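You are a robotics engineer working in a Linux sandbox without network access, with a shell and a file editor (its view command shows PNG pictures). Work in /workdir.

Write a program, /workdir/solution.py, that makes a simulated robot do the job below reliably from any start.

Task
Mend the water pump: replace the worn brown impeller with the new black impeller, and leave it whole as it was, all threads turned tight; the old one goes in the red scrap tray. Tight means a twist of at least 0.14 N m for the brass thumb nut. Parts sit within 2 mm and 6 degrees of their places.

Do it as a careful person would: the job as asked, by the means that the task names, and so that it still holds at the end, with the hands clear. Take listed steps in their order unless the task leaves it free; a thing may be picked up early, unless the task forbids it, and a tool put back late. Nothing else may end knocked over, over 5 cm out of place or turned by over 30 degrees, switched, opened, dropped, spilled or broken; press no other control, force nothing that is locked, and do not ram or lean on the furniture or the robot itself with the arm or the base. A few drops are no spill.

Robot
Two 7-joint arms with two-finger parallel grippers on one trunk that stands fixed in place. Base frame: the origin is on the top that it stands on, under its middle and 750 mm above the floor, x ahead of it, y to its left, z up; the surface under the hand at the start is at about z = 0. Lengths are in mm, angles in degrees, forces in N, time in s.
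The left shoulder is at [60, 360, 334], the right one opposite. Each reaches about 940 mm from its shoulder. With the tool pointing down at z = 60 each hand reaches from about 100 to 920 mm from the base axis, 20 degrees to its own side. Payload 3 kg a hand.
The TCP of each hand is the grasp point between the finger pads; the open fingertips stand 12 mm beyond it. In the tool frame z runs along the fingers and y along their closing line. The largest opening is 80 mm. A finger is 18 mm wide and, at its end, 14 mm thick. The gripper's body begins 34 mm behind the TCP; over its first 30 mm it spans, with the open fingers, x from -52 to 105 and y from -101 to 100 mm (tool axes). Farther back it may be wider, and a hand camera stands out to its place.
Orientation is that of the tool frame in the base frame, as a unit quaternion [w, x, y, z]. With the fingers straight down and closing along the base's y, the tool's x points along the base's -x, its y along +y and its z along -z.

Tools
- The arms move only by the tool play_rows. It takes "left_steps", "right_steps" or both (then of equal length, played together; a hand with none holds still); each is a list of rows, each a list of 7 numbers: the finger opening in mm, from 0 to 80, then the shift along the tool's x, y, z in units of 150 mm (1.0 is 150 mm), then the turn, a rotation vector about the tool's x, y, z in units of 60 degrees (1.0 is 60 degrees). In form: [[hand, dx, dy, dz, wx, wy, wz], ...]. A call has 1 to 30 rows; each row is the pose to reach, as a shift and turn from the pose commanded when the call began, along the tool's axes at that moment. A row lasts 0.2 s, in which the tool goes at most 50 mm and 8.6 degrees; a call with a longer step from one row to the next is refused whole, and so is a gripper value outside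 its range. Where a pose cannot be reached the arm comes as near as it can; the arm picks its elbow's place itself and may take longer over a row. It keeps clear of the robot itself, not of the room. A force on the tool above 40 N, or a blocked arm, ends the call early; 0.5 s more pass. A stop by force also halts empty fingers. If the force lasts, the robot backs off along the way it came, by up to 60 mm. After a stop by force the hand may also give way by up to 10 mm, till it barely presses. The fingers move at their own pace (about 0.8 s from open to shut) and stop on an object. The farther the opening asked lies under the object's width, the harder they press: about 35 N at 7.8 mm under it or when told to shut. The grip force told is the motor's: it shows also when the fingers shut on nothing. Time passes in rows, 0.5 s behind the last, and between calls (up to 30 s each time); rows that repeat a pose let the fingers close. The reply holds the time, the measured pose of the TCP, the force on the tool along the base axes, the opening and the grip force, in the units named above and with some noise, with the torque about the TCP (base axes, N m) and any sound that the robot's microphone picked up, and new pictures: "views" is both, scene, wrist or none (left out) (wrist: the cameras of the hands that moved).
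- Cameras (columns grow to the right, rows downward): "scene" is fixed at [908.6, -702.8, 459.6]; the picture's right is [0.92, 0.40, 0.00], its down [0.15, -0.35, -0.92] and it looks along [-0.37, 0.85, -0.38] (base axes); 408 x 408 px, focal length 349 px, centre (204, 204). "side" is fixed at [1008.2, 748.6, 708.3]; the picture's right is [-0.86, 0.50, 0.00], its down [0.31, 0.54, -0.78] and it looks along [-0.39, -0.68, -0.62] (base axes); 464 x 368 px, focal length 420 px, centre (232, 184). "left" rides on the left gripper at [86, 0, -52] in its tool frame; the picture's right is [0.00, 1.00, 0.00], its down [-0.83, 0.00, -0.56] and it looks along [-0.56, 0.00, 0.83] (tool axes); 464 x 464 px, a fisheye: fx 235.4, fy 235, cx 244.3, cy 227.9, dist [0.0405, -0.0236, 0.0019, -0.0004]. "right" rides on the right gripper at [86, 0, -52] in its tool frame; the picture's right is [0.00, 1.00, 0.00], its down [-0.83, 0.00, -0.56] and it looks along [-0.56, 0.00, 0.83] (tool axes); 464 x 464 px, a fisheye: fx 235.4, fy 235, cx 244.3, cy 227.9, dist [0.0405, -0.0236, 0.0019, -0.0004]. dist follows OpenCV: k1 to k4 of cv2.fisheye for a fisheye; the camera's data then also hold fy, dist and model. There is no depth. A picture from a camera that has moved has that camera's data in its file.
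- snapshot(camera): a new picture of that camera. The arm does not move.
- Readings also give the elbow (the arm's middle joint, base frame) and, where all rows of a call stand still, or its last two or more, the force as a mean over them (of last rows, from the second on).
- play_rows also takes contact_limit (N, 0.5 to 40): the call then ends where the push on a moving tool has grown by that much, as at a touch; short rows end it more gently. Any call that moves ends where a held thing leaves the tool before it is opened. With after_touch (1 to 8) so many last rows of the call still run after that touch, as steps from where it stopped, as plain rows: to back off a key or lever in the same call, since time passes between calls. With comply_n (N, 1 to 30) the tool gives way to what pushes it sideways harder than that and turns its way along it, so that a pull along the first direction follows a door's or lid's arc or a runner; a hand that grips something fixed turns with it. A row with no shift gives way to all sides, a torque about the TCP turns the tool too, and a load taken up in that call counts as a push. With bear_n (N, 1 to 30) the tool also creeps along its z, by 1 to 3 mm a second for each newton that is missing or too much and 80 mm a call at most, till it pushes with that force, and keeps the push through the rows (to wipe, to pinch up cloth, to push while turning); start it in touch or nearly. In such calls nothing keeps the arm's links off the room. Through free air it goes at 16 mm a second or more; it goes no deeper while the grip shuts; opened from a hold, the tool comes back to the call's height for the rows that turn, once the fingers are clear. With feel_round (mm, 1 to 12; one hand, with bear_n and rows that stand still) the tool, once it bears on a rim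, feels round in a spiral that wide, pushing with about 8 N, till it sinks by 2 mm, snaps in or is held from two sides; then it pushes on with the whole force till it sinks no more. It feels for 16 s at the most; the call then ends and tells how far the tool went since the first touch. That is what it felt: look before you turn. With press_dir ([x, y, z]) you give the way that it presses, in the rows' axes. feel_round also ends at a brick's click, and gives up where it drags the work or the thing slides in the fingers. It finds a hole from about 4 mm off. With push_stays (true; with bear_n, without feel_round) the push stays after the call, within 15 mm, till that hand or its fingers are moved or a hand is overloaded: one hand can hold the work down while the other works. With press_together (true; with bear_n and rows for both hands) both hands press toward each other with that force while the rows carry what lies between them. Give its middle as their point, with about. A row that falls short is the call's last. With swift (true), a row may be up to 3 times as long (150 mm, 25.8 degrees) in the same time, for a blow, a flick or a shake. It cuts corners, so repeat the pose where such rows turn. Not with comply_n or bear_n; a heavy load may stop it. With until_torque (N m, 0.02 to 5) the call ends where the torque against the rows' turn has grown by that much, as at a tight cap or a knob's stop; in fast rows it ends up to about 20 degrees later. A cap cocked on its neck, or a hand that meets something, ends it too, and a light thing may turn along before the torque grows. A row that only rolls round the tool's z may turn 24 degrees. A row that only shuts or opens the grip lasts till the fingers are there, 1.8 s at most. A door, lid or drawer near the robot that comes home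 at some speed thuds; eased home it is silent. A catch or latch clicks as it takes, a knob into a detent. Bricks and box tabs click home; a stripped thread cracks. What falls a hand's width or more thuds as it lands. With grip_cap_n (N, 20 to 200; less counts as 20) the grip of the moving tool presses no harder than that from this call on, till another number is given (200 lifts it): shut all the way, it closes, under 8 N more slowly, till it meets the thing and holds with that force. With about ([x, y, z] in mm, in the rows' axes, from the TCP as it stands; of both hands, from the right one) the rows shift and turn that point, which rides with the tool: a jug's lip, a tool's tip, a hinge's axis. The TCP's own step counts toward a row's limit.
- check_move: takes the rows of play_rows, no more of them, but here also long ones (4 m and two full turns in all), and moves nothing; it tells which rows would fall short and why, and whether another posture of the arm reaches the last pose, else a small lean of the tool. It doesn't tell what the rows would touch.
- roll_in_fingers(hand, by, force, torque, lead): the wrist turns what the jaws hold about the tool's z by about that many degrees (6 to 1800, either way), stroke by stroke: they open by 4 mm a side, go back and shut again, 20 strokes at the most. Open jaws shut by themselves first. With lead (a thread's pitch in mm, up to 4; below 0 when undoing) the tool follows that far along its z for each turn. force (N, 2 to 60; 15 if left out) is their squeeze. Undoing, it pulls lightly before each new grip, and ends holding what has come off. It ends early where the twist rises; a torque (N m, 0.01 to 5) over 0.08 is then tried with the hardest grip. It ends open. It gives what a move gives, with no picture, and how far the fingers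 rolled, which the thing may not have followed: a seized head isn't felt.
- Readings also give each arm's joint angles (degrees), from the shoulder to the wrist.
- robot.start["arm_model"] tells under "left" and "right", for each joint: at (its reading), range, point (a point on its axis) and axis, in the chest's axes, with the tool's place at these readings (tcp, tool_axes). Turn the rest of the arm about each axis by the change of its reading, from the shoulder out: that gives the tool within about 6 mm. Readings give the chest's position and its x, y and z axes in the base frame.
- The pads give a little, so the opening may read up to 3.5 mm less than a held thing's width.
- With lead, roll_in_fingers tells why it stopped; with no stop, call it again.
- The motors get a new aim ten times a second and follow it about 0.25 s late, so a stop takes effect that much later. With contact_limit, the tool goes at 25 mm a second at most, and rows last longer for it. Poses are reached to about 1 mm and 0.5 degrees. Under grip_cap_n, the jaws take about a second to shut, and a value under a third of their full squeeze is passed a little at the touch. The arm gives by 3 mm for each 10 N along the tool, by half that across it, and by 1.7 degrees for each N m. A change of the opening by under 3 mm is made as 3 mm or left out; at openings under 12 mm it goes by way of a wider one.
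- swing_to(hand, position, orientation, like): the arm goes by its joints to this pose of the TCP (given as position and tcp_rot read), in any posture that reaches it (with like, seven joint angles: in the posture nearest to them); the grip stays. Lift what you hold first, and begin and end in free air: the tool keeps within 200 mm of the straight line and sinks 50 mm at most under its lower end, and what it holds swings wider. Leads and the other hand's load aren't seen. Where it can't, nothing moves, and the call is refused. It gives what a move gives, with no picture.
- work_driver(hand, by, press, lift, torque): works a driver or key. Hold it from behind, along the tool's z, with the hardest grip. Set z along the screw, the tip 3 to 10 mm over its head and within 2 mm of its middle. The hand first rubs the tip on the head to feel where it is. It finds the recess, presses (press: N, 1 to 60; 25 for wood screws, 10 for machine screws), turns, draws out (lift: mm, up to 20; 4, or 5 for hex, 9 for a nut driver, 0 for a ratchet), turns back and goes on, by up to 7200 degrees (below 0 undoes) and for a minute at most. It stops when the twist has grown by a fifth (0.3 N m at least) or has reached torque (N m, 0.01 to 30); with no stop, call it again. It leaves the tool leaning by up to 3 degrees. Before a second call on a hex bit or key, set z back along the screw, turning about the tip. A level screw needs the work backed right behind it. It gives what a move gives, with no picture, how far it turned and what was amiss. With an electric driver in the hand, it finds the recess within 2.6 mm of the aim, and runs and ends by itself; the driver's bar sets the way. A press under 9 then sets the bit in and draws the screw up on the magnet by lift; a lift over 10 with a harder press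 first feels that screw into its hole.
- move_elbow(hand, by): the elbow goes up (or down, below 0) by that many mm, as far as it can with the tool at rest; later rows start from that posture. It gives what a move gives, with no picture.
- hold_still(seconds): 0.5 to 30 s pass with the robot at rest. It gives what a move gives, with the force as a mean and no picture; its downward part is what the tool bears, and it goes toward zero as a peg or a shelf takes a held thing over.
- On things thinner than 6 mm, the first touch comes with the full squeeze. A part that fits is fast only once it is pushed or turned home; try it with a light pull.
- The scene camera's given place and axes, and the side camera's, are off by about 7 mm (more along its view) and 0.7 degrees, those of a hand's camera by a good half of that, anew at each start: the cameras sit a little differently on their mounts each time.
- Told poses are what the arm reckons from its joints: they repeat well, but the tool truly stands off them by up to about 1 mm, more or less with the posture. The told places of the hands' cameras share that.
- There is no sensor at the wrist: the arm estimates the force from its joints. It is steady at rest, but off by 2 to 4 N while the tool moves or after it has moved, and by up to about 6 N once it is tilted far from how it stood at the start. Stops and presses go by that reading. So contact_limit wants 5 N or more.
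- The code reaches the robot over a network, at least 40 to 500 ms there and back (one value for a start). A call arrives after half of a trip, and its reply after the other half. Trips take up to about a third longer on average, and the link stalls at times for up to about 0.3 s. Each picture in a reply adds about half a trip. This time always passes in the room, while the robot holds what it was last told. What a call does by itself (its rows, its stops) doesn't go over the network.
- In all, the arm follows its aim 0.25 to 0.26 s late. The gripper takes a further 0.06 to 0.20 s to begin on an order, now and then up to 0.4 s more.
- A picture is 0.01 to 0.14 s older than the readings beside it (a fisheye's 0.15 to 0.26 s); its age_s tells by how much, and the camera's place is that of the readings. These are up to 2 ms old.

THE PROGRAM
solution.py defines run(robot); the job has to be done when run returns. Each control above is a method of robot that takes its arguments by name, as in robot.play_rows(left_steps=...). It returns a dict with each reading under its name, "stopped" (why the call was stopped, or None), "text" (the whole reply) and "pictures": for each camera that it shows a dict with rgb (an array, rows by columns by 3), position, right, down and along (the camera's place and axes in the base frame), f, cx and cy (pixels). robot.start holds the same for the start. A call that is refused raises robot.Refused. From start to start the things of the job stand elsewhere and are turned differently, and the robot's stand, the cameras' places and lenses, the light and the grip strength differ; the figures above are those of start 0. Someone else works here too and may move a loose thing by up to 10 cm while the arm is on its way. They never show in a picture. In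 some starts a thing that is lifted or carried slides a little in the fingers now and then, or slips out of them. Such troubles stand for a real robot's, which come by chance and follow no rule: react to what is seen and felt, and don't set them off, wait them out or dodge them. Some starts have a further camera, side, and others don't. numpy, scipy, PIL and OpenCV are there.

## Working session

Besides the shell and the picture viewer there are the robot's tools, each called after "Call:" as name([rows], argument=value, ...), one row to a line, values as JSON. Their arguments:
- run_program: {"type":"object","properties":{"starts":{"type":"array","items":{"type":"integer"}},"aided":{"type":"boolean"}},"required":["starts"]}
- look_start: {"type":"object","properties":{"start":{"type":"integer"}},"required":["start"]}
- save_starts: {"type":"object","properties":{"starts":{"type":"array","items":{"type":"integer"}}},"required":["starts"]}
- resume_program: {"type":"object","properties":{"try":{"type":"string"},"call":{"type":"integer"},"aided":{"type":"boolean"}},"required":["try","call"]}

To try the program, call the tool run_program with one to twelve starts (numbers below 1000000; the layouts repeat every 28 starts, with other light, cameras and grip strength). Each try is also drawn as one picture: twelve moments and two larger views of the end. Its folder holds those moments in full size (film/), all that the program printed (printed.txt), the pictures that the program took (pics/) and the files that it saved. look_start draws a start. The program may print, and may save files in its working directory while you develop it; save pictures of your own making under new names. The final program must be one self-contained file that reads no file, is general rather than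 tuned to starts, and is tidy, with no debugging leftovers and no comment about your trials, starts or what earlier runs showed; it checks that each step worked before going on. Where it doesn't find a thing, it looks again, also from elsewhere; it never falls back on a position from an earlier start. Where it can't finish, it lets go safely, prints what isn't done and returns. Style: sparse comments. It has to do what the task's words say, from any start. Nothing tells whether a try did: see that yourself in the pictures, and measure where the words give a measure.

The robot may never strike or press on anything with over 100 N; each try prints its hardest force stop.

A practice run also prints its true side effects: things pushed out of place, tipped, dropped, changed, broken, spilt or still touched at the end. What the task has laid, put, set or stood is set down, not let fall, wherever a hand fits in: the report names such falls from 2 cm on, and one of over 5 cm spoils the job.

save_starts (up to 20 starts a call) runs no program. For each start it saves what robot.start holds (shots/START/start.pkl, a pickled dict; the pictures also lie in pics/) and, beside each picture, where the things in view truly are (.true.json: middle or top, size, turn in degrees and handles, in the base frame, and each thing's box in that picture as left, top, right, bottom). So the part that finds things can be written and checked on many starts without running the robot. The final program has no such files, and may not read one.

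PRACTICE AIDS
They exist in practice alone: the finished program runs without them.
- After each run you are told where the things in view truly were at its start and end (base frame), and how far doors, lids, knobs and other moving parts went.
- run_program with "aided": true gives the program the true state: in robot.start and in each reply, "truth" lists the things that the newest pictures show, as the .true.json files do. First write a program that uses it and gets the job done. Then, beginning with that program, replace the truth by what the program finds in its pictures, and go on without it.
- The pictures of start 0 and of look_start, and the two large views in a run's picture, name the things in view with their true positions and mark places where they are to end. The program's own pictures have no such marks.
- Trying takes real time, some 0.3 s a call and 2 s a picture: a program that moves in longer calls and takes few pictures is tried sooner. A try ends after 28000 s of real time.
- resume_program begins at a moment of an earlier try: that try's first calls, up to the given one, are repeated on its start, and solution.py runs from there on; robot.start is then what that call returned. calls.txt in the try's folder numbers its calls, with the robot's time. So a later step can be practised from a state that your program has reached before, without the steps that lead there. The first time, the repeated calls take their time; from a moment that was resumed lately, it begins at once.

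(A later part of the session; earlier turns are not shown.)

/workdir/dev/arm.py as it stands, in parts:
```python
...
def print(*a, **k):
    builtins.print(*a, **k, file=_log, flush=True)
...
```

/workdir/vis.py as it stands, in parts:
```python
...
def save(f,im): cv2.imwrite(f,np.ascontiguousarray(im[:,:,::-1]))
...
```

View /workdir/runs/035_start337/film.png

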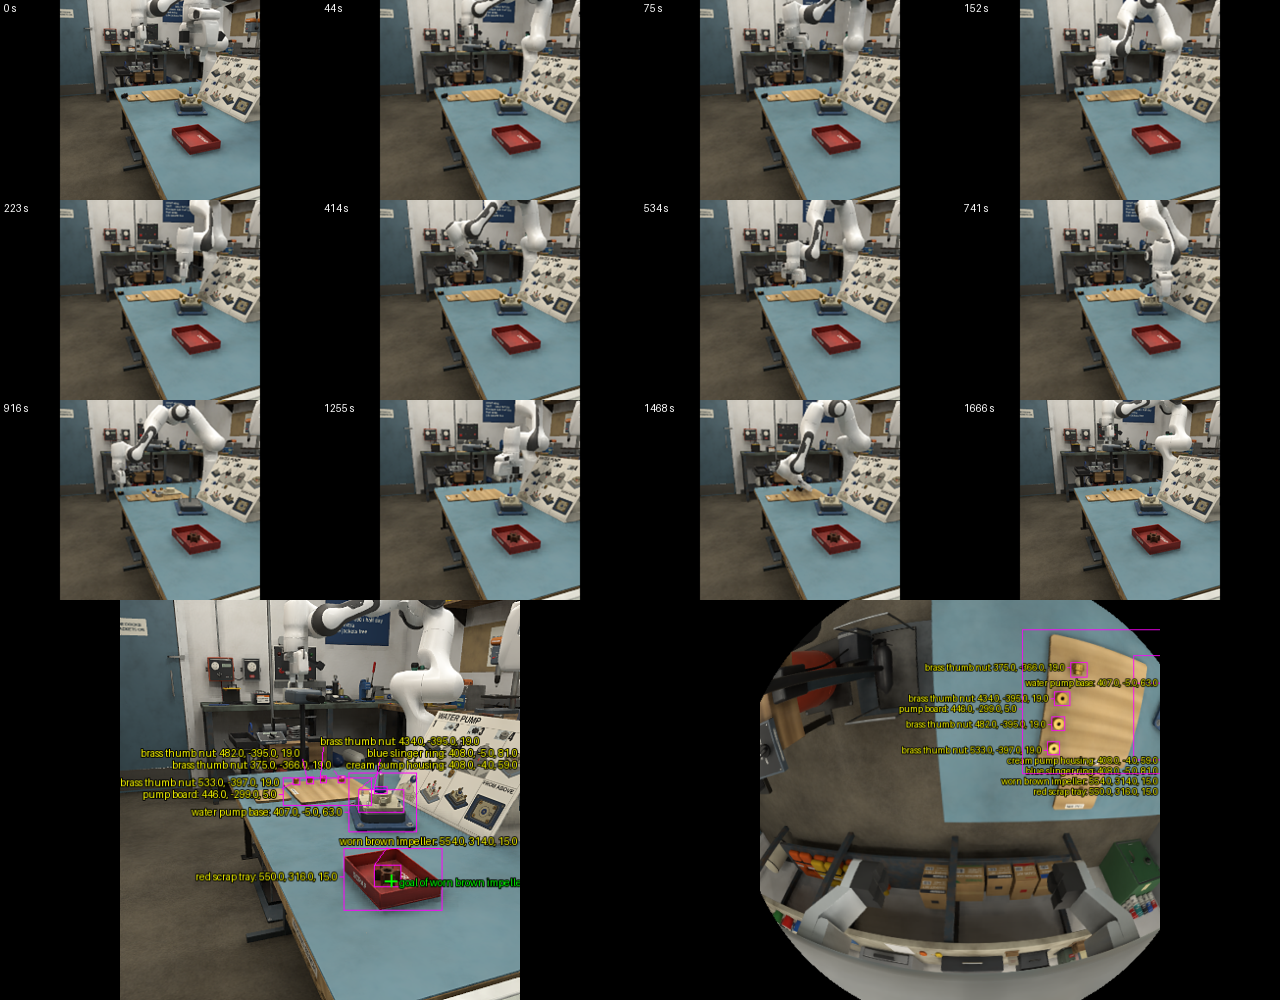

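```bash
cd /workdir; cat src/e_job.py
```

```text
# ---------------------------------------------------------------- the job

SLANT = 45.0  # the tilt at which the palm passes beside the shaft
TILTS = (0, 15, -15, 30, -30, 52)
NUT_HOLD, THREAD_START, SWING, TIGHT = 72.0, 55.5, 17.0, 0.3
SURE = {'cup': 0.33, 'housing': 0.45}
STATIONS = [(x, y) for y in (-130, -380, 120, 370) for x in (460, 620)]


def sure(name, fit):
    return fit.score > SURE.get(name, 0.4)


def righting(axis):
    """The tilt that stands a held part, its axis given in tool axes, most nearly upright, and the lean that is left."""
    need = wrap(np.degrees(np.arctan2(axis[0], -axis[2])), 11)
    tilt = np.clip(need, min(TILTS), max(TILTS))
    return tilt, abs(need - tilt)


class Job:
    def __init__(self, robot):
        self.left, self.right = Arm(robot, 'left'), Arm(robot, 'right')
        self.pump, self.board, self.tray = Thing('pump'), Thing('board'), Thing('tray')
        self.nuts = [self.part('nut', stud, (x, -95)) for stud, x in zip(STUDS, (90, 40, -10, -60))]
        self.ring, self.housing, self.cup, self.worn, self.new = (self.part(name, (0, 0), spot) for name, spot in (
            ('ring', (60, -45)), ('housing', (-50, -15)), ('cup', (45, 38)),
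            ('worn impeller', (-40, 88)), ('new impeller', (-40, 88))))
        self.things, self.barred = [], []
        self.steps = [('take off', part) for part in self.nuts + [self.ring, self.housing, self.cup, self.worn]]
        self.steps += [('scrap', self.worn)] + [('fit', part) for part in (self.new, self.cup, self.housing, self.ring)]
        self.steps += [('fit', self.nuts[i]) for i in (3, 1, 2, 0)]

    @staticmethod
    def part(name, home, spot):
        """Home, phase and approach are its place, its yaw and the hand's yaw on the pump; spot is its place on the
        board, line the way across it that the fingers close."""
        part = Thing(name)
        part.home, part.phase, part.approach = home, 0.0, 0.0
        part.spot, part.line = np.array(spot, float), 90.0
        part.tight = part.laid = False
        return part

    def others(self, part=None):
        return [t for t in self.things if t is not part and t not in (self.left.load, self.right.load)]

    def home(self, part):
        return self.pump.local(*part.home)

    # ------------------------------------------------------------ getting about

    def travel(self, arm, goal, opening=None):
        self.make_way(arm)
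        self.go(arm, goal, arm.opening if opening is None else opening)

    def go(self, arm, goal, opening):
        if not self.fly(arm, goal, opening) and 'at its end' in arm.report:
            arm.unwind()
            self.fly(arm, goal, opening)

    def fly(self, arm, goal, opening):
        """Goes to the goal, rising on the way as far as the things in between demand."""
        speed, clearance = (125, 18) if arm.load else (170, 12)
        path = np.linspace(arm.aim, goal, 2 * arm.count(goal, speed) + 1)
        points = np.vstack([hand_points(max(opening, arm.width)), arm.load_points()])
        need = maximum_filter1d([lowest(self.others(), pose, points, 14) + clearance for pose in path], 5)
        index = np.arange(len(path))
        path[:, 2] = np.max(np.maximum(need, path[:, 2]) - 17 * abs(index[:, None] - index), axis=1)
        if path[0, 2] > arm.aim[2] + 1 and not arm.move(path[0], speed=125):
            return False
        return arm.follow(path[2::2], opening, free=True)

    def park(self, arm):
        if not arm.parked:
            self.go(arm, pose_at((480, 560 * arm.sign), 340), 80)
            arm.parked = True

    def make_way(self, arm):
        self.park(self.left if arm is self.right else self.right)

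    # ------------------------------------------------------------ finding

    def views(self, arm, poses):
        views = []
        for pose in poses:
            self.travel(arm, pose, None if arm.load else 80)
            views.append(arm.look())
            if arm.load:
                views[-1].hide(arm.load.points())
        return views

    def circle(self, arm, xy, rounds):
        """Views from several sides: each round is the yaw, the tilt, how far past xy the TCP stands, and its height."""
        yaws = [arm.mid_yaw(xy) - arm.sign * turn for turn, *_ in rounds]
        poses = [pose_at(xy + past * unit(yaw), z, yaw, tilt) for yaw, (_, tilt, past, z) in zip(yaws, rounds)]
        return self.views(arm, poses)

    def pump_views(self, arm):
        return self.circle(arm, self.pump.xy, [(-120, 30, 10, 200), (0, 10, 50, 160), (110, 10, 50, 160)])

    def survey(self, arm, name, stations):
        """Looks from high above, station by station, till the thing shows."""
        for y in stations:
            views = self.views(arm, [pose_at((540, y), 300, 0, 15)])
            fit = match(views, name, at((530, y), 0), np.eye(3), 220, 90)
            if max(scores(views, name, fit.centre[None], fit.turn[None], slack)[0] for slack in (0, 6)) > 0.55:
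                return fit
        raise Stuck('found no ' + name)

    def set_up(self):
        """Finds the things and calibrates both cameras on the closed pump."""
        for arm in (self.left, self.right):
            for attempt in range(3):
                if not self.things or attempt:
                    self.pump.adopt(self.survey(arm, 'pump', (40, 220, -140)))
                    self.assume_closed()
                views = self.pump_views(arm)
                if calibrate(arm, views, self.pump):
                    break
            else:
                raise Stuck('the pump does not look as expected')
            if arm is self.left:
                self.tray.adopt(self.survey(arm, 'tray', (380, 220, 540)))
        fit = either_way(views, Fit(0, self.pump.centre + UP * (SEAT + self.housing.half), self.pump.turn))
        if fit.turn[:, 0] @ self.pump.turn[:, 0] < 0:
            self.pump.turn = self.pump.turn * [-1, -1, 1]
        self.assume_closed()
        small = Thing('small board')
        for thing in (self.board, small):
            thing.adopt(self.survey(self.right, thing.name, (-320, -160, -480)))
        self.things += [self.board, small, self.tray]
        self.new.centre = small.centre
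        self.search(self.right, self.new)

    def assume_closed(self):
        self.things = [self.pump, self.ring, self.housing, self.cup, self.worn] + self.nuts
        for part in self.things[1:]:
            self.seat(part, part.kind.seat, self.pump.yaw)

    def seat(self, part, z, yaw):
        part.centre, part.turn, part.mounted = at(self.home(part), z + part.half), rotation(UP * yaw), True

    def track_pump(self, arm, views):
        """Brings the pump and the parts on it up to date; False if it had to be sought elsewhere."""
        pump, name = self.pump, 'pump' if self.housing.mounted else 'open pump'
        fit = match(views, name, pump.centre, pump.turn, 8, 4)
        there = sure(name, fit)
        if not there:
            fit = self.survey(arm, name, pump.xy[1] + np.array([0, -150, 150]))
        turn = rotation(UP * wrap(bearing(fit.turn[:, 0]) - pump.yaw, 0, 180))
        shift = fit.centre - turn @ pump.centre
        for thing in [pump] + [part for part in self.things if part.mounted]:
            thing.centre, thing.turn = turn @ thing.centre + shift, turn @ thing.turn
        return there

    def hidden_by_cup(self, views):
        """Steel hardly shows on steel, so a seated cup is known by the impeller that it hides."""
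        inner = self.new if self.new.mounted else self.worn
        return not sure(inner.name, match(views, inner.name, inner.centre, inner.turn, 3, 30))

    def confirm(self, arm, part):
        """Takes one look to see that the part is where it should be, and searches for it if it isn't."""
        views = [arm.look()]
        if part.mounted and not self.track_pump(arm, views):
            return False
        swing = {0: 10 * (part.lean > 5), 60: 30, 360: 10}[part.kind.period]
        fit = match(views, part.name, part.centre, part.turn, 8, swing)
        if part is self.cup and part.mounted:
            there = self.hidden_by_cup(views)
        else:
            leeway = 4 if part.mounted and part.name != 'nut' else 12
            there = sure(part.name, fit) and distance(fit.centre, part.xy) < leeway
        if not there:
            self.search(arm, part)
        elif part.mounted:
            part.turn = fit.turn
        else:
            part.adopt(fit)
        return there

    def on_pump(self, arm, part):
        """Whether the part is on its stud or on the shaft, at whatever height."""
        for attempt in range(3):
            views = self.pump_views(arm)
            if self.track_pump(arm, views):
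                break
        else:
            raise Stuck('lost sight of the pump')
        span, seat = (4 if part.name == 'nut' else 35), part.kind.seat
        middle = at(self.home(part), seat + part.half)
        turn, swing = (self.pump.turn, 4) if part is self.housing else (np.eye(3), part.kind.period / 2)
        fit = max((match(views, part.name, middle + UP * rise, turn, 2, swing, rise + 1) for rise in (0, span)),
                  key=lambda fit: fit.score)
        if part is self.housing:
            fit = either_way(views, fit)
        z = fit.centre[2] - part.half
        if fit.score > 0.45 and distance(fit.centre, middle) < 3.5 and z > seat - 6:
            self.seat(part, seat if z < seat + 5 or part.name == 'nut' else z, bearing(fit.turn[:, 0]))
        elif part is self.cup and self.hidden_by_cup(views):
            self.seat(part, seat, self.pump.yaw)
        return part.mounted

    def search(self, arm, part):
        """Finds a part wherever and however it lies: on the pump, near its last place, or elsewhere on the bench."""
        part.mounted = part.laid = False
        self.things = [thing for thing in self.things if thing is not part]
        found = (distance(part.xy, self.home(part)) < 90 and self.on_pump(arm, part)) or \
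            any(self.comb(part, np.array(xy)) for xy in [part.xy] + STATIONS)
        if not found:
            raise Stuck('found no ' + part.name)
        if distance(part.xy, self.home(part)) < 5 and not part.mounted:
            self.seat(part, max(part.z, part.kind.seat), part.yaw)
        self.things.append(part)

    def review(self):
        """Something was in the way: searches for whichever part has been moved from its place on the board."""
        views = self.views(self.right, [pose_at(self.board.xy + [50, side], 190, 0, 34) for side in (-70, 70)])
        for part in self.others():
            if part.kind and self.laid_out(part) and not self.scrapped(part):
                if not sure(part.name, match(views, part.name, part.centre, part.turn, 3)):
                    self.search(self.right, part)

    def comb(self, part, xy):
        """Spots the part from above xy, then makes sure of it from close by."""
        arm = self.left if xy[1] > 60 else self.right
        xy = np.clip(xy, (420, self.board.xy[1] - 200), (650, self.tray.xy[1] + 60))
        high = self.views(arm, [pose_at(xy + [50, side], 210, 0, 34) for side in (-40, 40)])
        ruled_out = [t.points() for t in self.things if t.name == part.name]
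        for candidate in range(3):
            fit = self.hunt(high, part, xy, 170, ruled_out)
            if fit.score < 0.3:
                break
            close = self.circle(arm, fit.centre[:2], [(turn, 0, -10, fit.centre[2] + 75) for turn in (-110, -10, 90)])
            better = self.hunt(close, part, fit.centre[:2], 15, ruled_out)
            if sure(part.name, better):
                part.adopt(better)
                return True
            ruled_out.append(fit.centre + part.hull @ fit.turn.T)
        return False

    def hunt(self, views, part, xy, reach, ruled_out):
        """Hunts round xy, but only on the bench between the board's side and the tray's."""
        for view in views:
            for points in ruled_out:
                view.hide(points)
        corners = np.clip([xy - reach, xy + reach], (300, self.board.xy[1] - 280), (800, self.tray.xy[1] + 160))
        return hunt(views, part, self.others(), RANDOM.uniform(*corners, (20000, 2)), int(1500 + 30 * reach))

    # ------------------------------------------------------------ taking and putting

    def grasp(self, arm, part, tilts, wish=None):
        """The best pose to grip the part in, or None. A part for the shaft is gripped at a slant, across the pump."""
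        slanted, period = tilts == [SLANT], part.kind.period
        lines = np.arange(0, 360, 60 if period == 60 else 5)
        if part.mounted:
            lines = lines[abs(wrap(part.yaw + lines - self.pump.yaw - 90, 0, 180)) <= lines[1] / 2]
        elif part is self.housing:
            lines = [part.line] if slanted else [line for line in lines if abs(unit(line)[0]) < 0.6]
        if wish is None:
            wish = arm.outward(part.xy) + 10 if part.mounted else -60.0 * (arm is self.left)
        axis = part.turn[:, 2]
        aim = part.centre + (axis * (part.kind.hold - part.half) if part.lean < 50 else UP * 3)
        things, hand, options = self.others(part), hand_points(part.kind.opening), []
        for closing in [part.turn[:, :2] @ unit(line) for line in lines] + [axis, -axis] * (part.name == 'nut'):
            yaw, roll = wrap(bearing(closing) - 90, arm.mid_yaw(part.xy)), bearing([np.hypot(*closing[:2]), closing[2]])
            for tilt in tilts * int(abs(roll) < 22):
                pose = pose_at(aim[:2] + 2 * slanted * unit(yaw), aim[2], yaw, tilt, roll)
                excess = max(0, lowest(things, pose, hand, 1.5) + 0.5 - aim[2]) * (not part.mounted)
                if excess < (3 if slanted else 9):
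                    askew = righting(axis @ attitude(pose))[1] + 200 * abs(closing @ axis)
                    cost = 6 * excess + askew + abs(roll) / 2 + abs(tilt) / 10 + abs(yaw - wish) / 30
                    options.append((cost, raised(pose, excess)))
        options.sort(key=lambda option: option[0])
        return next((pose for _, pose in options[:4] + options[4::8] if arm.reaches([raised(pose, 100), pose])), None)

    def take(self, arm, part, tilts):
        """Grips the part after a look from just above it; None if there is no way to, False if it has to be tried anew."""
        self.make_way(arm)
        hover = self.grasp(arm, part, tilts)
        if hover is None:
            return None
        self.travel(arm, raised(hover, 45), part.kind.opening)
        pose = self.grasp(arm, part, tilts, hover[3]) if self.confirm(arm, part) else None
        if pose is None or distance(pose, arm.pos) > 15 or np.abs(pose - arm.aim)[3:].max() > 35:
            return False
        arm.move(np.r_[pose[:2], arm.aim[2], pose[3:]])
        arm.move(raised(pose, 28))
        arm.ease(pose)
        if arm.pos[2] < pose[2] + 4:
            arm.grip(part.kind.grip)
            if arm.holds(part):
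                if part.mounted:
                    part.line = pose[3] + 90 - part.yaw
< truncated 25 characters >approach = pose[3] - self.pump.yaw
                self.lift(arm, part, SHAFT_TOP + 8 if part.mounted else part.z + 38)
                return True
            arm.grip(part.kind.opening)
        arm.rise(45)
        self.search(arm, part)
        self.review()
        return False

    def lift(self, arm, part, z):
        arm.seize(part)
        arm.offset[1] = 0
        part.mounted = part.laid = part.tight = False
        arm.move(raised(arm.aim, z - part.z), speed=60, free=False)

    def spot(self, arm, part):
        """A pose that sets the held part down as upright as can be, with room to take it again, and the floor there."""
        tilt = righting(arm.twist[:, 2])[0]
        line = attitude(pose_at((0, 0), 0, 0, tilt)) @ arm.twist[:, :2] @ unit(part.line)
        wish = 90 - bearing(line) if part is self.housing else 0
        things, hand = self.others() + self.barred, hand_points(part.kind.opening)
        wanted = self.board.xy + (part.spot if arm is self.right else (0, 120))
        places = self.board.xy + box(range(-60, 161, 5), range(-195, 200, 5), [0])[:, :2]
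        floors = np.array([BOARD_TOP * self.board.covers(xy, 0) for xy in places])
        order = np.argsort(np.linalg.norm(places - wanted, axis=1) + 100 * (floors == 0))
        for yaw in wrap(wish + np.array([0, 60, -60, 120, 180]), arm.mid_yaw(self.board.xy)):
            for xy, floor in zip(places[order], floors[order]):
                pose = raised(arm.bringing(xy, floor, yaw, tilt), -1)
                rim = np.vstack([pose[:2] + (arm.load_points() @ attitude(pose).T)[:, :2], xy])
                if floor and not self.board.covers(rim, 0) or skyline(things, rim, 10).max() > floor:
                    continue
                pose[2] = max(pose[2], floor + 0.5 - np.min(hand @ attitude(pose)[2]))
                again = pose_at(xy, floor + part.kind.hold + 1, yaw - wish, SLANT * (part.name != 'nut'))
                if all(lowest(things, p, hand, 4) < p[2] for p in (pose, again)):
                    if arm.reaches([raised(pose, 100), pose]):
                        return pose, floor
                    break
        raise Stuck('no room for the ' + part.name)

    def put(self, arm, part, pose, floor):
        """Sets the held part down; False, still holding it, where something is in the way."""
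        self.travel(arm, raised(pose, 36))
        arm.move(raised(pose, 36))
        arm.ease(pose)
        if np.linalg.norm(arm.pos - pose[:3]) > 15:
            arm.rise(40)
            return False
        arm.release()
        part.settle(floor)
        arm.rise(48)
        part.laid = True
        self.confirm(arm, part)
        return True

    def lay_down(self, arm, part):
        """A spot where the part meets something or comes to lie aslant is barred till the board has been looked over."""
        for attempt in range(5):
            pose, floor = self.spot(arm, part)
            released = self.put(arm, part, pose, floor)
            if not released or 3 < part.lean < 45:
                self.barred.append(Thing('housing', part.xy, floor, part.yaw))
            elif self.barred:
                self.barred.clear()
                self.review()
            if released:
                return
        raise Stuck('no room for the ' + part.name)

    def lay_out(self, part):
        """Moves a part, from wherever it is, to the board or beside it."""
        arm = self.right
        if part.name == 'nut' and part.mounted:
            held = self.unscrew(part)
        else:
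            held = self.take(arm, part, [SLANT] if part.mounted else list(TILTS))
        if held is None and not part.mounted and part.xy[1] > 0:
            arm = self.left
            held = self.take(arm, part, list(TILTS))
        if held:
            self.lay_down(arm, part)
        elif held is None:
            self.search(self.right, part)

    def laid_out(self, part):
        on_board = abs(part.z - BOARD_TOP) < 2 and self.board.covers(part.xy, part.kind.radius)
        return not part.mounted and part.lean < 3 and (part.laid or on_board)

    # ------------------------------------------------------------ the nuts

    def nut_yaw(self, nut):
        """The middle of a span of yaws that keeps the hand off the shaft and the outlet, and the yaw to spin at."""
        outward, corner = bearing(self.home(nut) - self.pump.xy), bearing(nut.home)
        middle = self.right.mid_yaw(self.home(nut))
        options = [(wrap(outward + far + side * 37, middle), side, far)
                   for far in (0, 180) for side in ([np.sign(corner)] if abs(corner) < 90 else [1, -1])]
        yaw, side, _ = min(options, key=lambda o: 10 * max(0, abs(o[0] - middle) - 130) + o[2] / 2 + abs(o[0] - 45) / 10)
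        return yaw, yaw - 5 * side

    def straddle(self, nut):
        """Lowers the open fingers round a nut on its stud."""
        arm, yaw = self.right, self.nut_yaw(nut)[1]
        self.travel(arm, pose_at(nut.xy, 125, yaw), 32)
        if not self.confirm(arm, nut):
            return False
        arm.move(pose_at(nut.xy, 90, yaw))
        arm.ease(pose_at(nut.xy, NUT_HOLD, yaw))
        if arm.pos[2] > NUT_HOLD + 4:
            arm.rise(45)
            return False
        return True

    def spin(self, nut, sense):
        """Spins a loose nut by stroking it with both open fingers; sense 1 undoes."""
        arm, middle = self.right, pose_at(nut.xy, NUT_HOLD, self.nut_yaw(nut)[1])
        arm.move(middle, 27, free=False)
        loop = [(-10, -2.8), (10, -2.8), (10, 2.8), (-10, 2.8)]
        shifts = [attitude(middle) @ [x, y * sense, 0] for x, y in [(-10, 0)] + loop * 7 + [(0, 0)]]
        arm.play([(middle + np.r_[shift, 0, 0, 0], 24) for shift in shifts])

    def stroke(self, nut, z, rise):
        """Grips the nut at height z and undoes it by one swing of the wrist, rising as it goes."""
        arm, yaw = self.right, self.nut_yaw(nut)[0]
        start, end = pose_at(nut.xy, z, yaw - SWING), pose_at(nut.xy, z + rise, yaw + SWING)
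        back = [(pose, 27) for pose in np.linspace(arm.aim, start, 6)[1:]]
        turn = [(pose, 0) for pose in np.linspace(start, end, 6)]
        arm.play(back + back[-1:] + turn + turn[-1:] * 3)

    def unscrew(self, nut):
        arm = self.right
        if not self.straddle(nut):
            return False
        for attempt in range(7):
            for _ in range(2 * (attempt % 2 == 0)):
                self.stroke(nut, NUT_HOLD, 0)
                arm.grip(27)
            for _ in range(4 if attempt == 0 else 1):
                self.spin(nut, 1)
            self.stroke(nut, THREAD_START + 20, 4)
            if arm.holds(nut) and arm.pos[2] > THREAD_START + 22.5:
                nut.centre = arm.pos - UP * 10
                self.lift(arm, nut, STUD_TOP + 16)
                return True
            arm.move(raised(arm.aim, -4), free=False)
            arm.grip(27)
        arm.rise(50)
        return False

    def wring(self, nut, twist):
        """Tightens by one swing of the wrist; True if the twist ended it."""
        arm, yaw = self.right, self.nut_yaw(nut)[0]
        start, *swing = (pose_at(nut.xy, NUT_HOLD, yaw + turn) for turn in np.linspace(SWING, -SWING, 11))
        arm.move(start, 27, hold=1, free=False)
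        arm.grip(0)
        arm.follow(swing, 0, until_torque=twist)
        tight = 'torque' in arm.stopped and arm.holds(nut)
        arm.grip(27)
        return tight

    def tighten(self, nut):
        """The twist reads noisily, so it has to stop the wrist three times."""
        if not self.straddle(nut):
            return
        firm, spins = 0, 4
        for stroke in range(12):
            for _ in range(spins):
                self.spin(nut, -1)
            stopped = self.wring(nut, TIGHT if stroke < 6 else 0.85 * TIGHT)
            firm, spins = (firm + 1, 0) if stopped else (max(firm - 1, 0), 1)
            if firm == 3:
                break
        self.right.move(pose_at(nut.xy, 125, self.nut_yaw(nut)[1]), 32)
        self.seat(nut, FLANGE_TOP, 0)
        nut.tight = firm == 3

    # ------------------------------------------------------------ scrapping and fitting

    def scrapped(self, part):
        return part.laid and self.tray.covers(part.xy, 10)

    def scrap(self, part):
        arm = self.left
        held = None if part.mounted else self.take(arm, part, [0])
        if held is None and self.tray.covers(part.xy, 10):
            part.laid = True
        elif held is None:
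            self.lay_out(part)
        elif held:
            view = self.views(arm, [pose_at(self.tray.xy, 100)])
            fit = match(view, 'tray', self.tray.centre, self.tray.turn, 120, 20)
            self.tray.adopt(fit if sure('tray', fit) else self.survey(arm, 'tray', (380, 220, 540)))
            if not self.put(arm, part, raised(arm.bringing(self.tray.xy, TRAY_FLOOR, 0, 0), -1), TRAY_FLOOR):
                raise Stuck('the tray is blocked')

    def misturn(self, part):
        period = part.kind.period
        return wrap(part.yaw - self.pump.yaw - part.phase, 0, period) if period else 0.0

    def fitted(self, part):
        seated = part.mounted and part.z < part.kind.seat + 2 and abs(self.misturn(part)) < 5
        return seated and (part.tight or part.name != 'nut')

    def fit(self, part):
        """One step toward having the part on the pump."""
        nut = part.name == 'nut'
        if nut and part.mounted and not part.tight:
            return self.tighten(part)
        ready = not part.mounted and part.lean < 3 and (nut or self.laid_out(part))
        held = self.take(self.right, part, [0] if nut else [SLANT]) if ready else None
        if held is None:
            self.lay_out(part)
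        elif held and not self.mount(part):
            self.lay_down(self.right, part)

    def mount(self, part):
        """Threads the held part onto its stud or the shaft; False, still holding it, if it won't go."""
        arm, nut = self.right, part.name == 'nut'
        top, rest, tilt = (STUD_TOP + 28, THREAD_START, 0) if nut else (SHAFT_TOP + 13, part.kind.seat, SLANT)
        yaw = self.nut_yaw(part)[1] if nut else self.pump.yaw + part.approach
        yaw = wrap(yaw, arm.mid_yaw(self.pump.xy))
        for attempt in range(3):
            self.travel(arm, arm.bringing(self.home(part), top, yaw, tilt))
            view = arm.look()
            if not nut:
                self.check_hold(arm, view, part)
            view.hide(part.points())
            if part is not self.housing and not self.track_pump(arm, [view]):
                continue
            yaw = arm.aim[3] - np.clip(self.misturn(part), -10, 10)
            arm.move(arm.bringing(self.home(part), STUD_TOP + 8 if nut else top - 3, yaw, tilt), speed=60, hold=1)
            if self.thread(arm, arm.bringing(self.home(part), rest, yaw, tilt), 6.5 if nut else 14):
                arm.release()
                self.seat(part, rest, part.yaw)
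                if not nut:
                    arm.rise(45, 80)
                    self.confirm(arm, part)
                return True
            arm.move(raised(arm.aim, top - part.z), speed=60, free=False)
        return False

    def check_hold(self, arm, view, part):
        """Sees how the part really sits in the fingers."""
        housing = part is self.housing
        fit = match([view], part.name, part.centre, arm.squash() @ part.turn, 4, 8 * housing, 6)
        sunk = part.centre[2] - fit.centre[2]
        if sure(part.name, fit) and distance(fit.centre, part.xy) < 6:
            part.centre = at(fit.centre, part.centre[2] - (sunk if 4.5 < sunk < 14 else 0))
            part.turn = fit.turn if housing else part.turn
            arm.seize(part)

    @staticmethod
    def thread(arm, goal, slack):
        """Lowers the held part, feeling for the hole where it catches; it may have slid by slack in the fingers."""
        for attempt in range(5):
            before = arm.pos[2]
            arm.ease(raised(arm.aim, goal[2] - 2 - arm.aim[2]), 10)
            if arm.pos[2] > goal[2] + 2.5:
                arm.feel()
            if arm.pos[2] < goal[2] + (6.5 if arm.pos[2] < before - 1 else slack):
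                return True
        return False

    # ------------------------------------------------------------ the whole

    def achieve(self, what, part):
        """Repeats a step till it has worked; a part that slips is searched for first."""
        done, step = {'take off': (self.laid_out, self.lay_out), 'scrap': (self.scrapped, self.scrap),
                      'fit': (self.fitted, self.fit)}[what]
        for attempt in range(10):
            if done(part):
                return
            try:
                step(part)
            except Slipped as slip:
                arm, lost = slip.args
                arm.grip(lost.kind.opening)
                arm.rise(60)
                self.search(arm, lost)
        if not done(part):
            raise Stuck('could not %s the %s' % (what, part.name))

    def note_phase(self):
        """Sees how the worn impeller sits on the shaft; the new one is to sit the same way."""
        yaw = wrap(self.pump.yaw + self.cup.approach, self.right.mid_yaw(self.pump.xy))
        self.travel(self.right, pose_at(self.pump.xy, 150, yaw, SLANT))
        self.confirm(self.right, self.worn)
        self.new.phase = self.worn.yaw - self.pump.yaw

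    def inspect(self):
        """Looks the finished work over, and puts right what isn't in its place."""
        views = self.pump_views(self.right)
        self.track_pump(self.right, views)
        for part in [self.ring] + self.nuts:
            if not sure(part.name, match(views, part.name, part.centre, part.turn, 3)):
                self.search(self.right, part)
                self.achieve('fit', part)
        self.travel(self.left, pose_at(self.worn.xy, 90))
        self.confirm(self.left, self.worn)
        self.achieve('scrap', self.worn)

    def work(self):
        self.set_up()
        while self.steps:
            what, part = self.steps[0]
            if part is self.worn and part.mounted:
                self.note_phase()
            elif part is self.new:
                part.approach = self.worn.approach
            self.achieve(what, part)
            self.steps.pop(0)
        self.inspect()

    def withdraw(self):
        """Sets down whatever is still held, and takes both hands away."""
        for arm in (self.right, self.left):
            part, arm.load = arm.load, None
            if part:
                arm.ease(raised(arm.aim, -part.z), 8)
                arm.grip(part.kind.opening)
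            elif arm.opening < 27:
                arm.grip(34)
            self.park(arm)


def run(robot):
    job = Job(robot)
    try:
        job.work()
    except (Stuck, robot.Refused) as trouble:
        print('The pump is not mended:', trouble)
        print('Not done:', ', '.join('%s the %s' % (what, part.name) for what, part in job.steps) or 'the last check')
    job.withdraw()
```

```bash
cd /workdir; sed -n 545,672p runs/035_start337/calls.txt | cut -c1-170; ls runs/035_start337/pics | wc -l; ls runs/035_start337/pics | tail -40
```

```text
545 1406.0 s check_move
546 1408.4 s play_rows
547 1409.4 s play_rows
548 1411.8 s play_rows
549 1413.0 s play_rows
550 1414.3 s play_rows
551 1414.9 s snapshot
552 1417.1 s play_rows
553 1417.6 s snapshot
554 1419.1 s play_rows
555 1419.7 s snapshot
556 1431.6 s play_rows
557 1432.2 s snapshot
558 1436.2 s play_rows
559 1436.7 s snapshot
560 1440.8 s play_rows
561 1441.4 s snapshot
562 1448.6 s check_move
563 1453.4 s play_rows
564 1453.9 s snapshot
565 1454.9 s check_move
566 1455.9 s play_rows
567 1456.8 s play_rows
568 1458.8 s play_rows
569 1460.0 s play_rows
570 1461.5 s play_rows
571 1462.1 s check_move
572 1464.5 s play_rows
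573 1465.5 s play_rows
574 1467.9 s play_rows
575 1469.1 s play_rows
576 1470.5 s play_rows
577 1471.0 s snapshot
578 1473.3 s play_rows
579 1473.9 s snapshot
580 1475.4 s play_rows
581 1476.0 s snapshot
582 1488.2 s play_rows
583 1488.8 s snapshot
584 1492.8 s play_rows
585 1493.3 s snapshot
586 1497.4 s play_rows
587 1498.0 s snapshot
588 1505.6 s check_move
589 1510.5 s play_rows
590 1511.1 s snapshot
591 1512.1 s check_move
592 1513.0 s play_rows
593 1514.1 s play_rows
594 1516.1 s play_rows
595 1517.4 s play_rows
596 1519.0 s play_rows
597 1519.6 s check_move
598 1522.0 s play_rows
599 1523.0 s play_rows
600 1525.4 s play_rows
601 1526.8 s play_rows
602 1528.0 s play_rows
603 1528.6 s snapshot
604 1530.8 s play_rows
605 1531.3 s snapshot
606 1533.0 s play_rows
607 1533.6 s snapshot
608 1545.6 s play_rows
609 1546.2 s snapshot
610 1550.3 s play_rows
611 1550.9 s snapshot
612 1555.0 s play_rows
613 1555.5 s snapshot
614 1563.1 s check_move
615 1568.0 s play_rows
616 1568.6 s snapshot
617 1569.5 s check_move
618 1570.5 s play_rows
619 1571.5 s play_rows
620 1573.5 s play_rows
621 1574.7 s play_rows
622 1576.3 s play_rows
623 1576.9 s check_move
624 1579.0 s play_rows
625 1580.0 s play_rows
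626 1582.4 s play_rows
627 1583.6 s play_rows
628 1584.7 s play_rows
629 1585.3 s snapshot
630 1586.2 s check_move
631 1588.8 s play_rows
632 1589.4 s snapshot
633 1590.3 s check_move
634 1591.3 s play_rows
635 1592.3 s play_rows
636 1594.3 s play_rows
637 1595.7 s play_rows
638 1597.3 s play_rows
639 1597.8 s check_move
640 1600.2 s play_rows
641 1601.2 s play_rows
642 1603.6 s play_rows
643 1605.0 s play_rows
644 1606.1 s play_rows
645 1606.7 s snapshot
646 1608.8 s play_rows
647 1609.3 s snapshot
648 1610.9 s play_rows
649 1611.5 s snapshot
650 1622.8 s play_rows
651 1623.4 s snapshot
652 1627.5 s play_rows
653 1628.0 s snapshot
654 1632.1 s play_rows
655 1632.6 s snapshot
656 1640.2 s check_move
657 1645.1 s play_rows
658 1645.7 s snapshot
659 1646.7 s check_move
660 1647.7 s play_rows
661 1648.8 s play_rows
662 1650.8 s play_rows
663 1652.2 s play_rows
664 1653.8 s play_rows
665 1654.3 s check_move
666 1656.3 s play_rows
667 1657.3 s play_rows
668 1659.7 s play_rows
669 1660.8 s play_rows
670 1662.0 s play_rows
671 1662.6 s snapshot
672 1665.9 s play_rows
284
634_right.json
634_right.png
636_right.json
636_right.png
639_right.json
639_right.png
652_right.json
652_right.png
654_right.json
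654_right.png
656_right.json
656_right.png
659_right.json
659_right.png
661_right.json
661_right.png
663_right.json
663_right.png
666_right.json
666_right.png
679_right.json
679_right.png
682_right.json
682_right.png
695_right.json
695_right.png
697_right.json
697_right.png
699_right.json
699_right.png
701_right.json
701_right.png
704_right.json
704_right.png
706_right.json
706_right.png
709_right.json
709_right.png
722_right.json
722_right.png
```

```bash
cd /workdir; sed -n 455,546p runs/035_start337/calls.txt | cut -c1-170 | awk '{printf "%s %s %s | ", $1,$2,$4} END{print ""}'; python3 - <<'E'
import glob, json, os
from PIL import Image, ImageDraw
fs=sorted(glob.glob('runs/035_start337/pics/*.png'))
fs=[f for f in fs if not os.path.basename(f).startswith('000')]
calls=[l.split() for l in open('runs/035_start337/calls.txt') if 'snapshot' in l]
print(len(fs),len(calls))
sel=[(f,c) for f,c in zip(fs,calls) if int(c[0])>=460]
print([(os.path.basename(f),c[0]) for f,c in sel])
sel=sel[:20]
W=Image.new('RGB',(5*300,4*300))
for i,(f,c) in enumerate(sel):
    im=Image.open(f).convert('RGB').resize((300,300))
    ImageDraw.Draw(im).text((3,3),c[0]+' '+c[1],fill=(255,255,0))
    W.paste(im,((i%5)*300,(i//5)*300))
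W.save('tmp/m337.png')
E
```

```text
455 1235.0 check_move | 456 1236.1 play_rows | 457 1240.0 play_rows | 458 1240.6 snapshot | 459 1241.4 check_move | 460 1243.1 play_rows | 461 1244.2 play_rows | 462 1246.2 play_rows | 463 1247.6 play_rows | 464 1249.1 play_rows | 465 1253.2 play_rows | 466 1255.0 hold_still | 467 1256.5 play_rows | 468 1257.8 play_rows | 469 1261.9 play_rows | 470 1262.5 snapshot | 471 1264.1 play_rows | 472 1264.6 snapshot | 473 1274.7 play_rows | 474 1275.2 snapshot | 475 1279.3 play_rows | 476 1279.9 snapshot | 477 1283.9 play_rows | 478 1284.5 snapshot | 479 1292.6 check_move | 480 1295.2 play_rows | 481 1295.7 snapshot | 482 1297.5 check_move | 483 1298.4 play_rows | 484 1299.6 play_rows | 485 1301.7 play_rows | 486 1303.0 play_rows | 487 1304.6 play_rows | 488 1305.1 check_move | 489 1306.2 play_rows | 490 1311.1 play_rows | 491 1312.1 play_rows | 492 1314.5 play_rows | 493 1315.9 play_rows | 494 1317.3 play_rows | 495 1317.9 snapshot | 496 1318.9 check_move | 497 1321.3 play_rows | 498 1321.8 snapshot | 499 1322.7 check_move | 500 1323.7 play_rows | 501 1324.6 play_rows | 502 1326.6 play_rows | 503 1327.8 play_rows | 504 1329.4 play_rows | 505 1330.0 check_move | 506 1332.4 play_rows | 507 1333.3 play_rows | 508 1335.8 play_rows | 509 1337.1 play_rows | 510 1338.3 play_rows | 511 1338.8 snapshot | 512 1339.6 check_move | 513 1342.0 play_rows | 514 1342.7 snapshot | 515 1343.5 check_move | 516 1344.5 play_rows | 517 1345.4 play_rows | 518 1347.4 play_rows | 519 1349.2 play_rows | 520 1351.5 play_rows | 521 1352.7 play_rows | 522 1354.8 play_rows | 523 1355.5 snapshot | 524 1357.0 play_rows | 525 1357.6 snapshot | 526 1368.4 play_rows | 527 1368.9 snapshot | 528 1373.0 play_rows | 529 1373.5 snapshot | 530 1377.5 play_rows | 531 1378.1 snapshot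 | 532 1390.0 play_rows | 533 1390.7 snapshot | 534 1392.6 play_rows | 535 1393.2 snapshot | 536 1395.0 check_move | 537 1397.3 play_rows | 538 1397.8 snapshot | 539 1398.8 check_move | 540 1399.7 play_rows | 541 1400.7 play_rows | 542 1402.7 play_rows | 543 1403.8 play_rows | 544 1405.4 play_rows | 545 1406.0 check_move | 546 1408.4 play_rows | 
138 138
[('516_right.png', '470'), ('518_right.png', '472'), ('520_right.png', '474'), ('522_right.png', '476'), ('524_right.png', '478'), ('527_right.png', '481'), ('541_right.png', '495'), ('545_right.png', '498'), ('558_right.png', '511'), ('561_right.png', '514'), ('570_right.png', '523'), ('572_right.png', '525'), ('574_right.png', '527'), ('576_right.png', '529'), ('578_right.png', '531'), ('580_right.png', '533'), ('583_right.png', '535'), ('586_right.png', '538'), ('599_right.png', '551'), ('601_right.png', '553'), ('603_right.png', '555'), ('605_right.png', '557'), ('607_right.png', '559'), ('609_right.png', '561'), ('612_right.png', '564'), ('626_right.png', '577'), ('628_right.png', '579'), ('630_right.png', '581'), ('632_right.png', '583'), ('634_right.png', '585'), ('636_right.png', '587'), ('639_right.png', '590'), ('652_right.png', '603'), ('654_right.png', '605'), ('656_right.png', '607'), ('659_right.png', '609'), ('661_right.png', '611'), ('663_right.png', '613'), ('666_right.png', '616'), ('679_right.png', '629'), ('682_right.png', '632'), ('695_right.png', '645'), ('697_right.png', '647'), ('699_right.png', '649'), ('701_right.png', '651'), ('704_right.png', '653'), ('706_right.png', '655'), ('709_right.png', '658'), ('722_right.png', '671')]
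```

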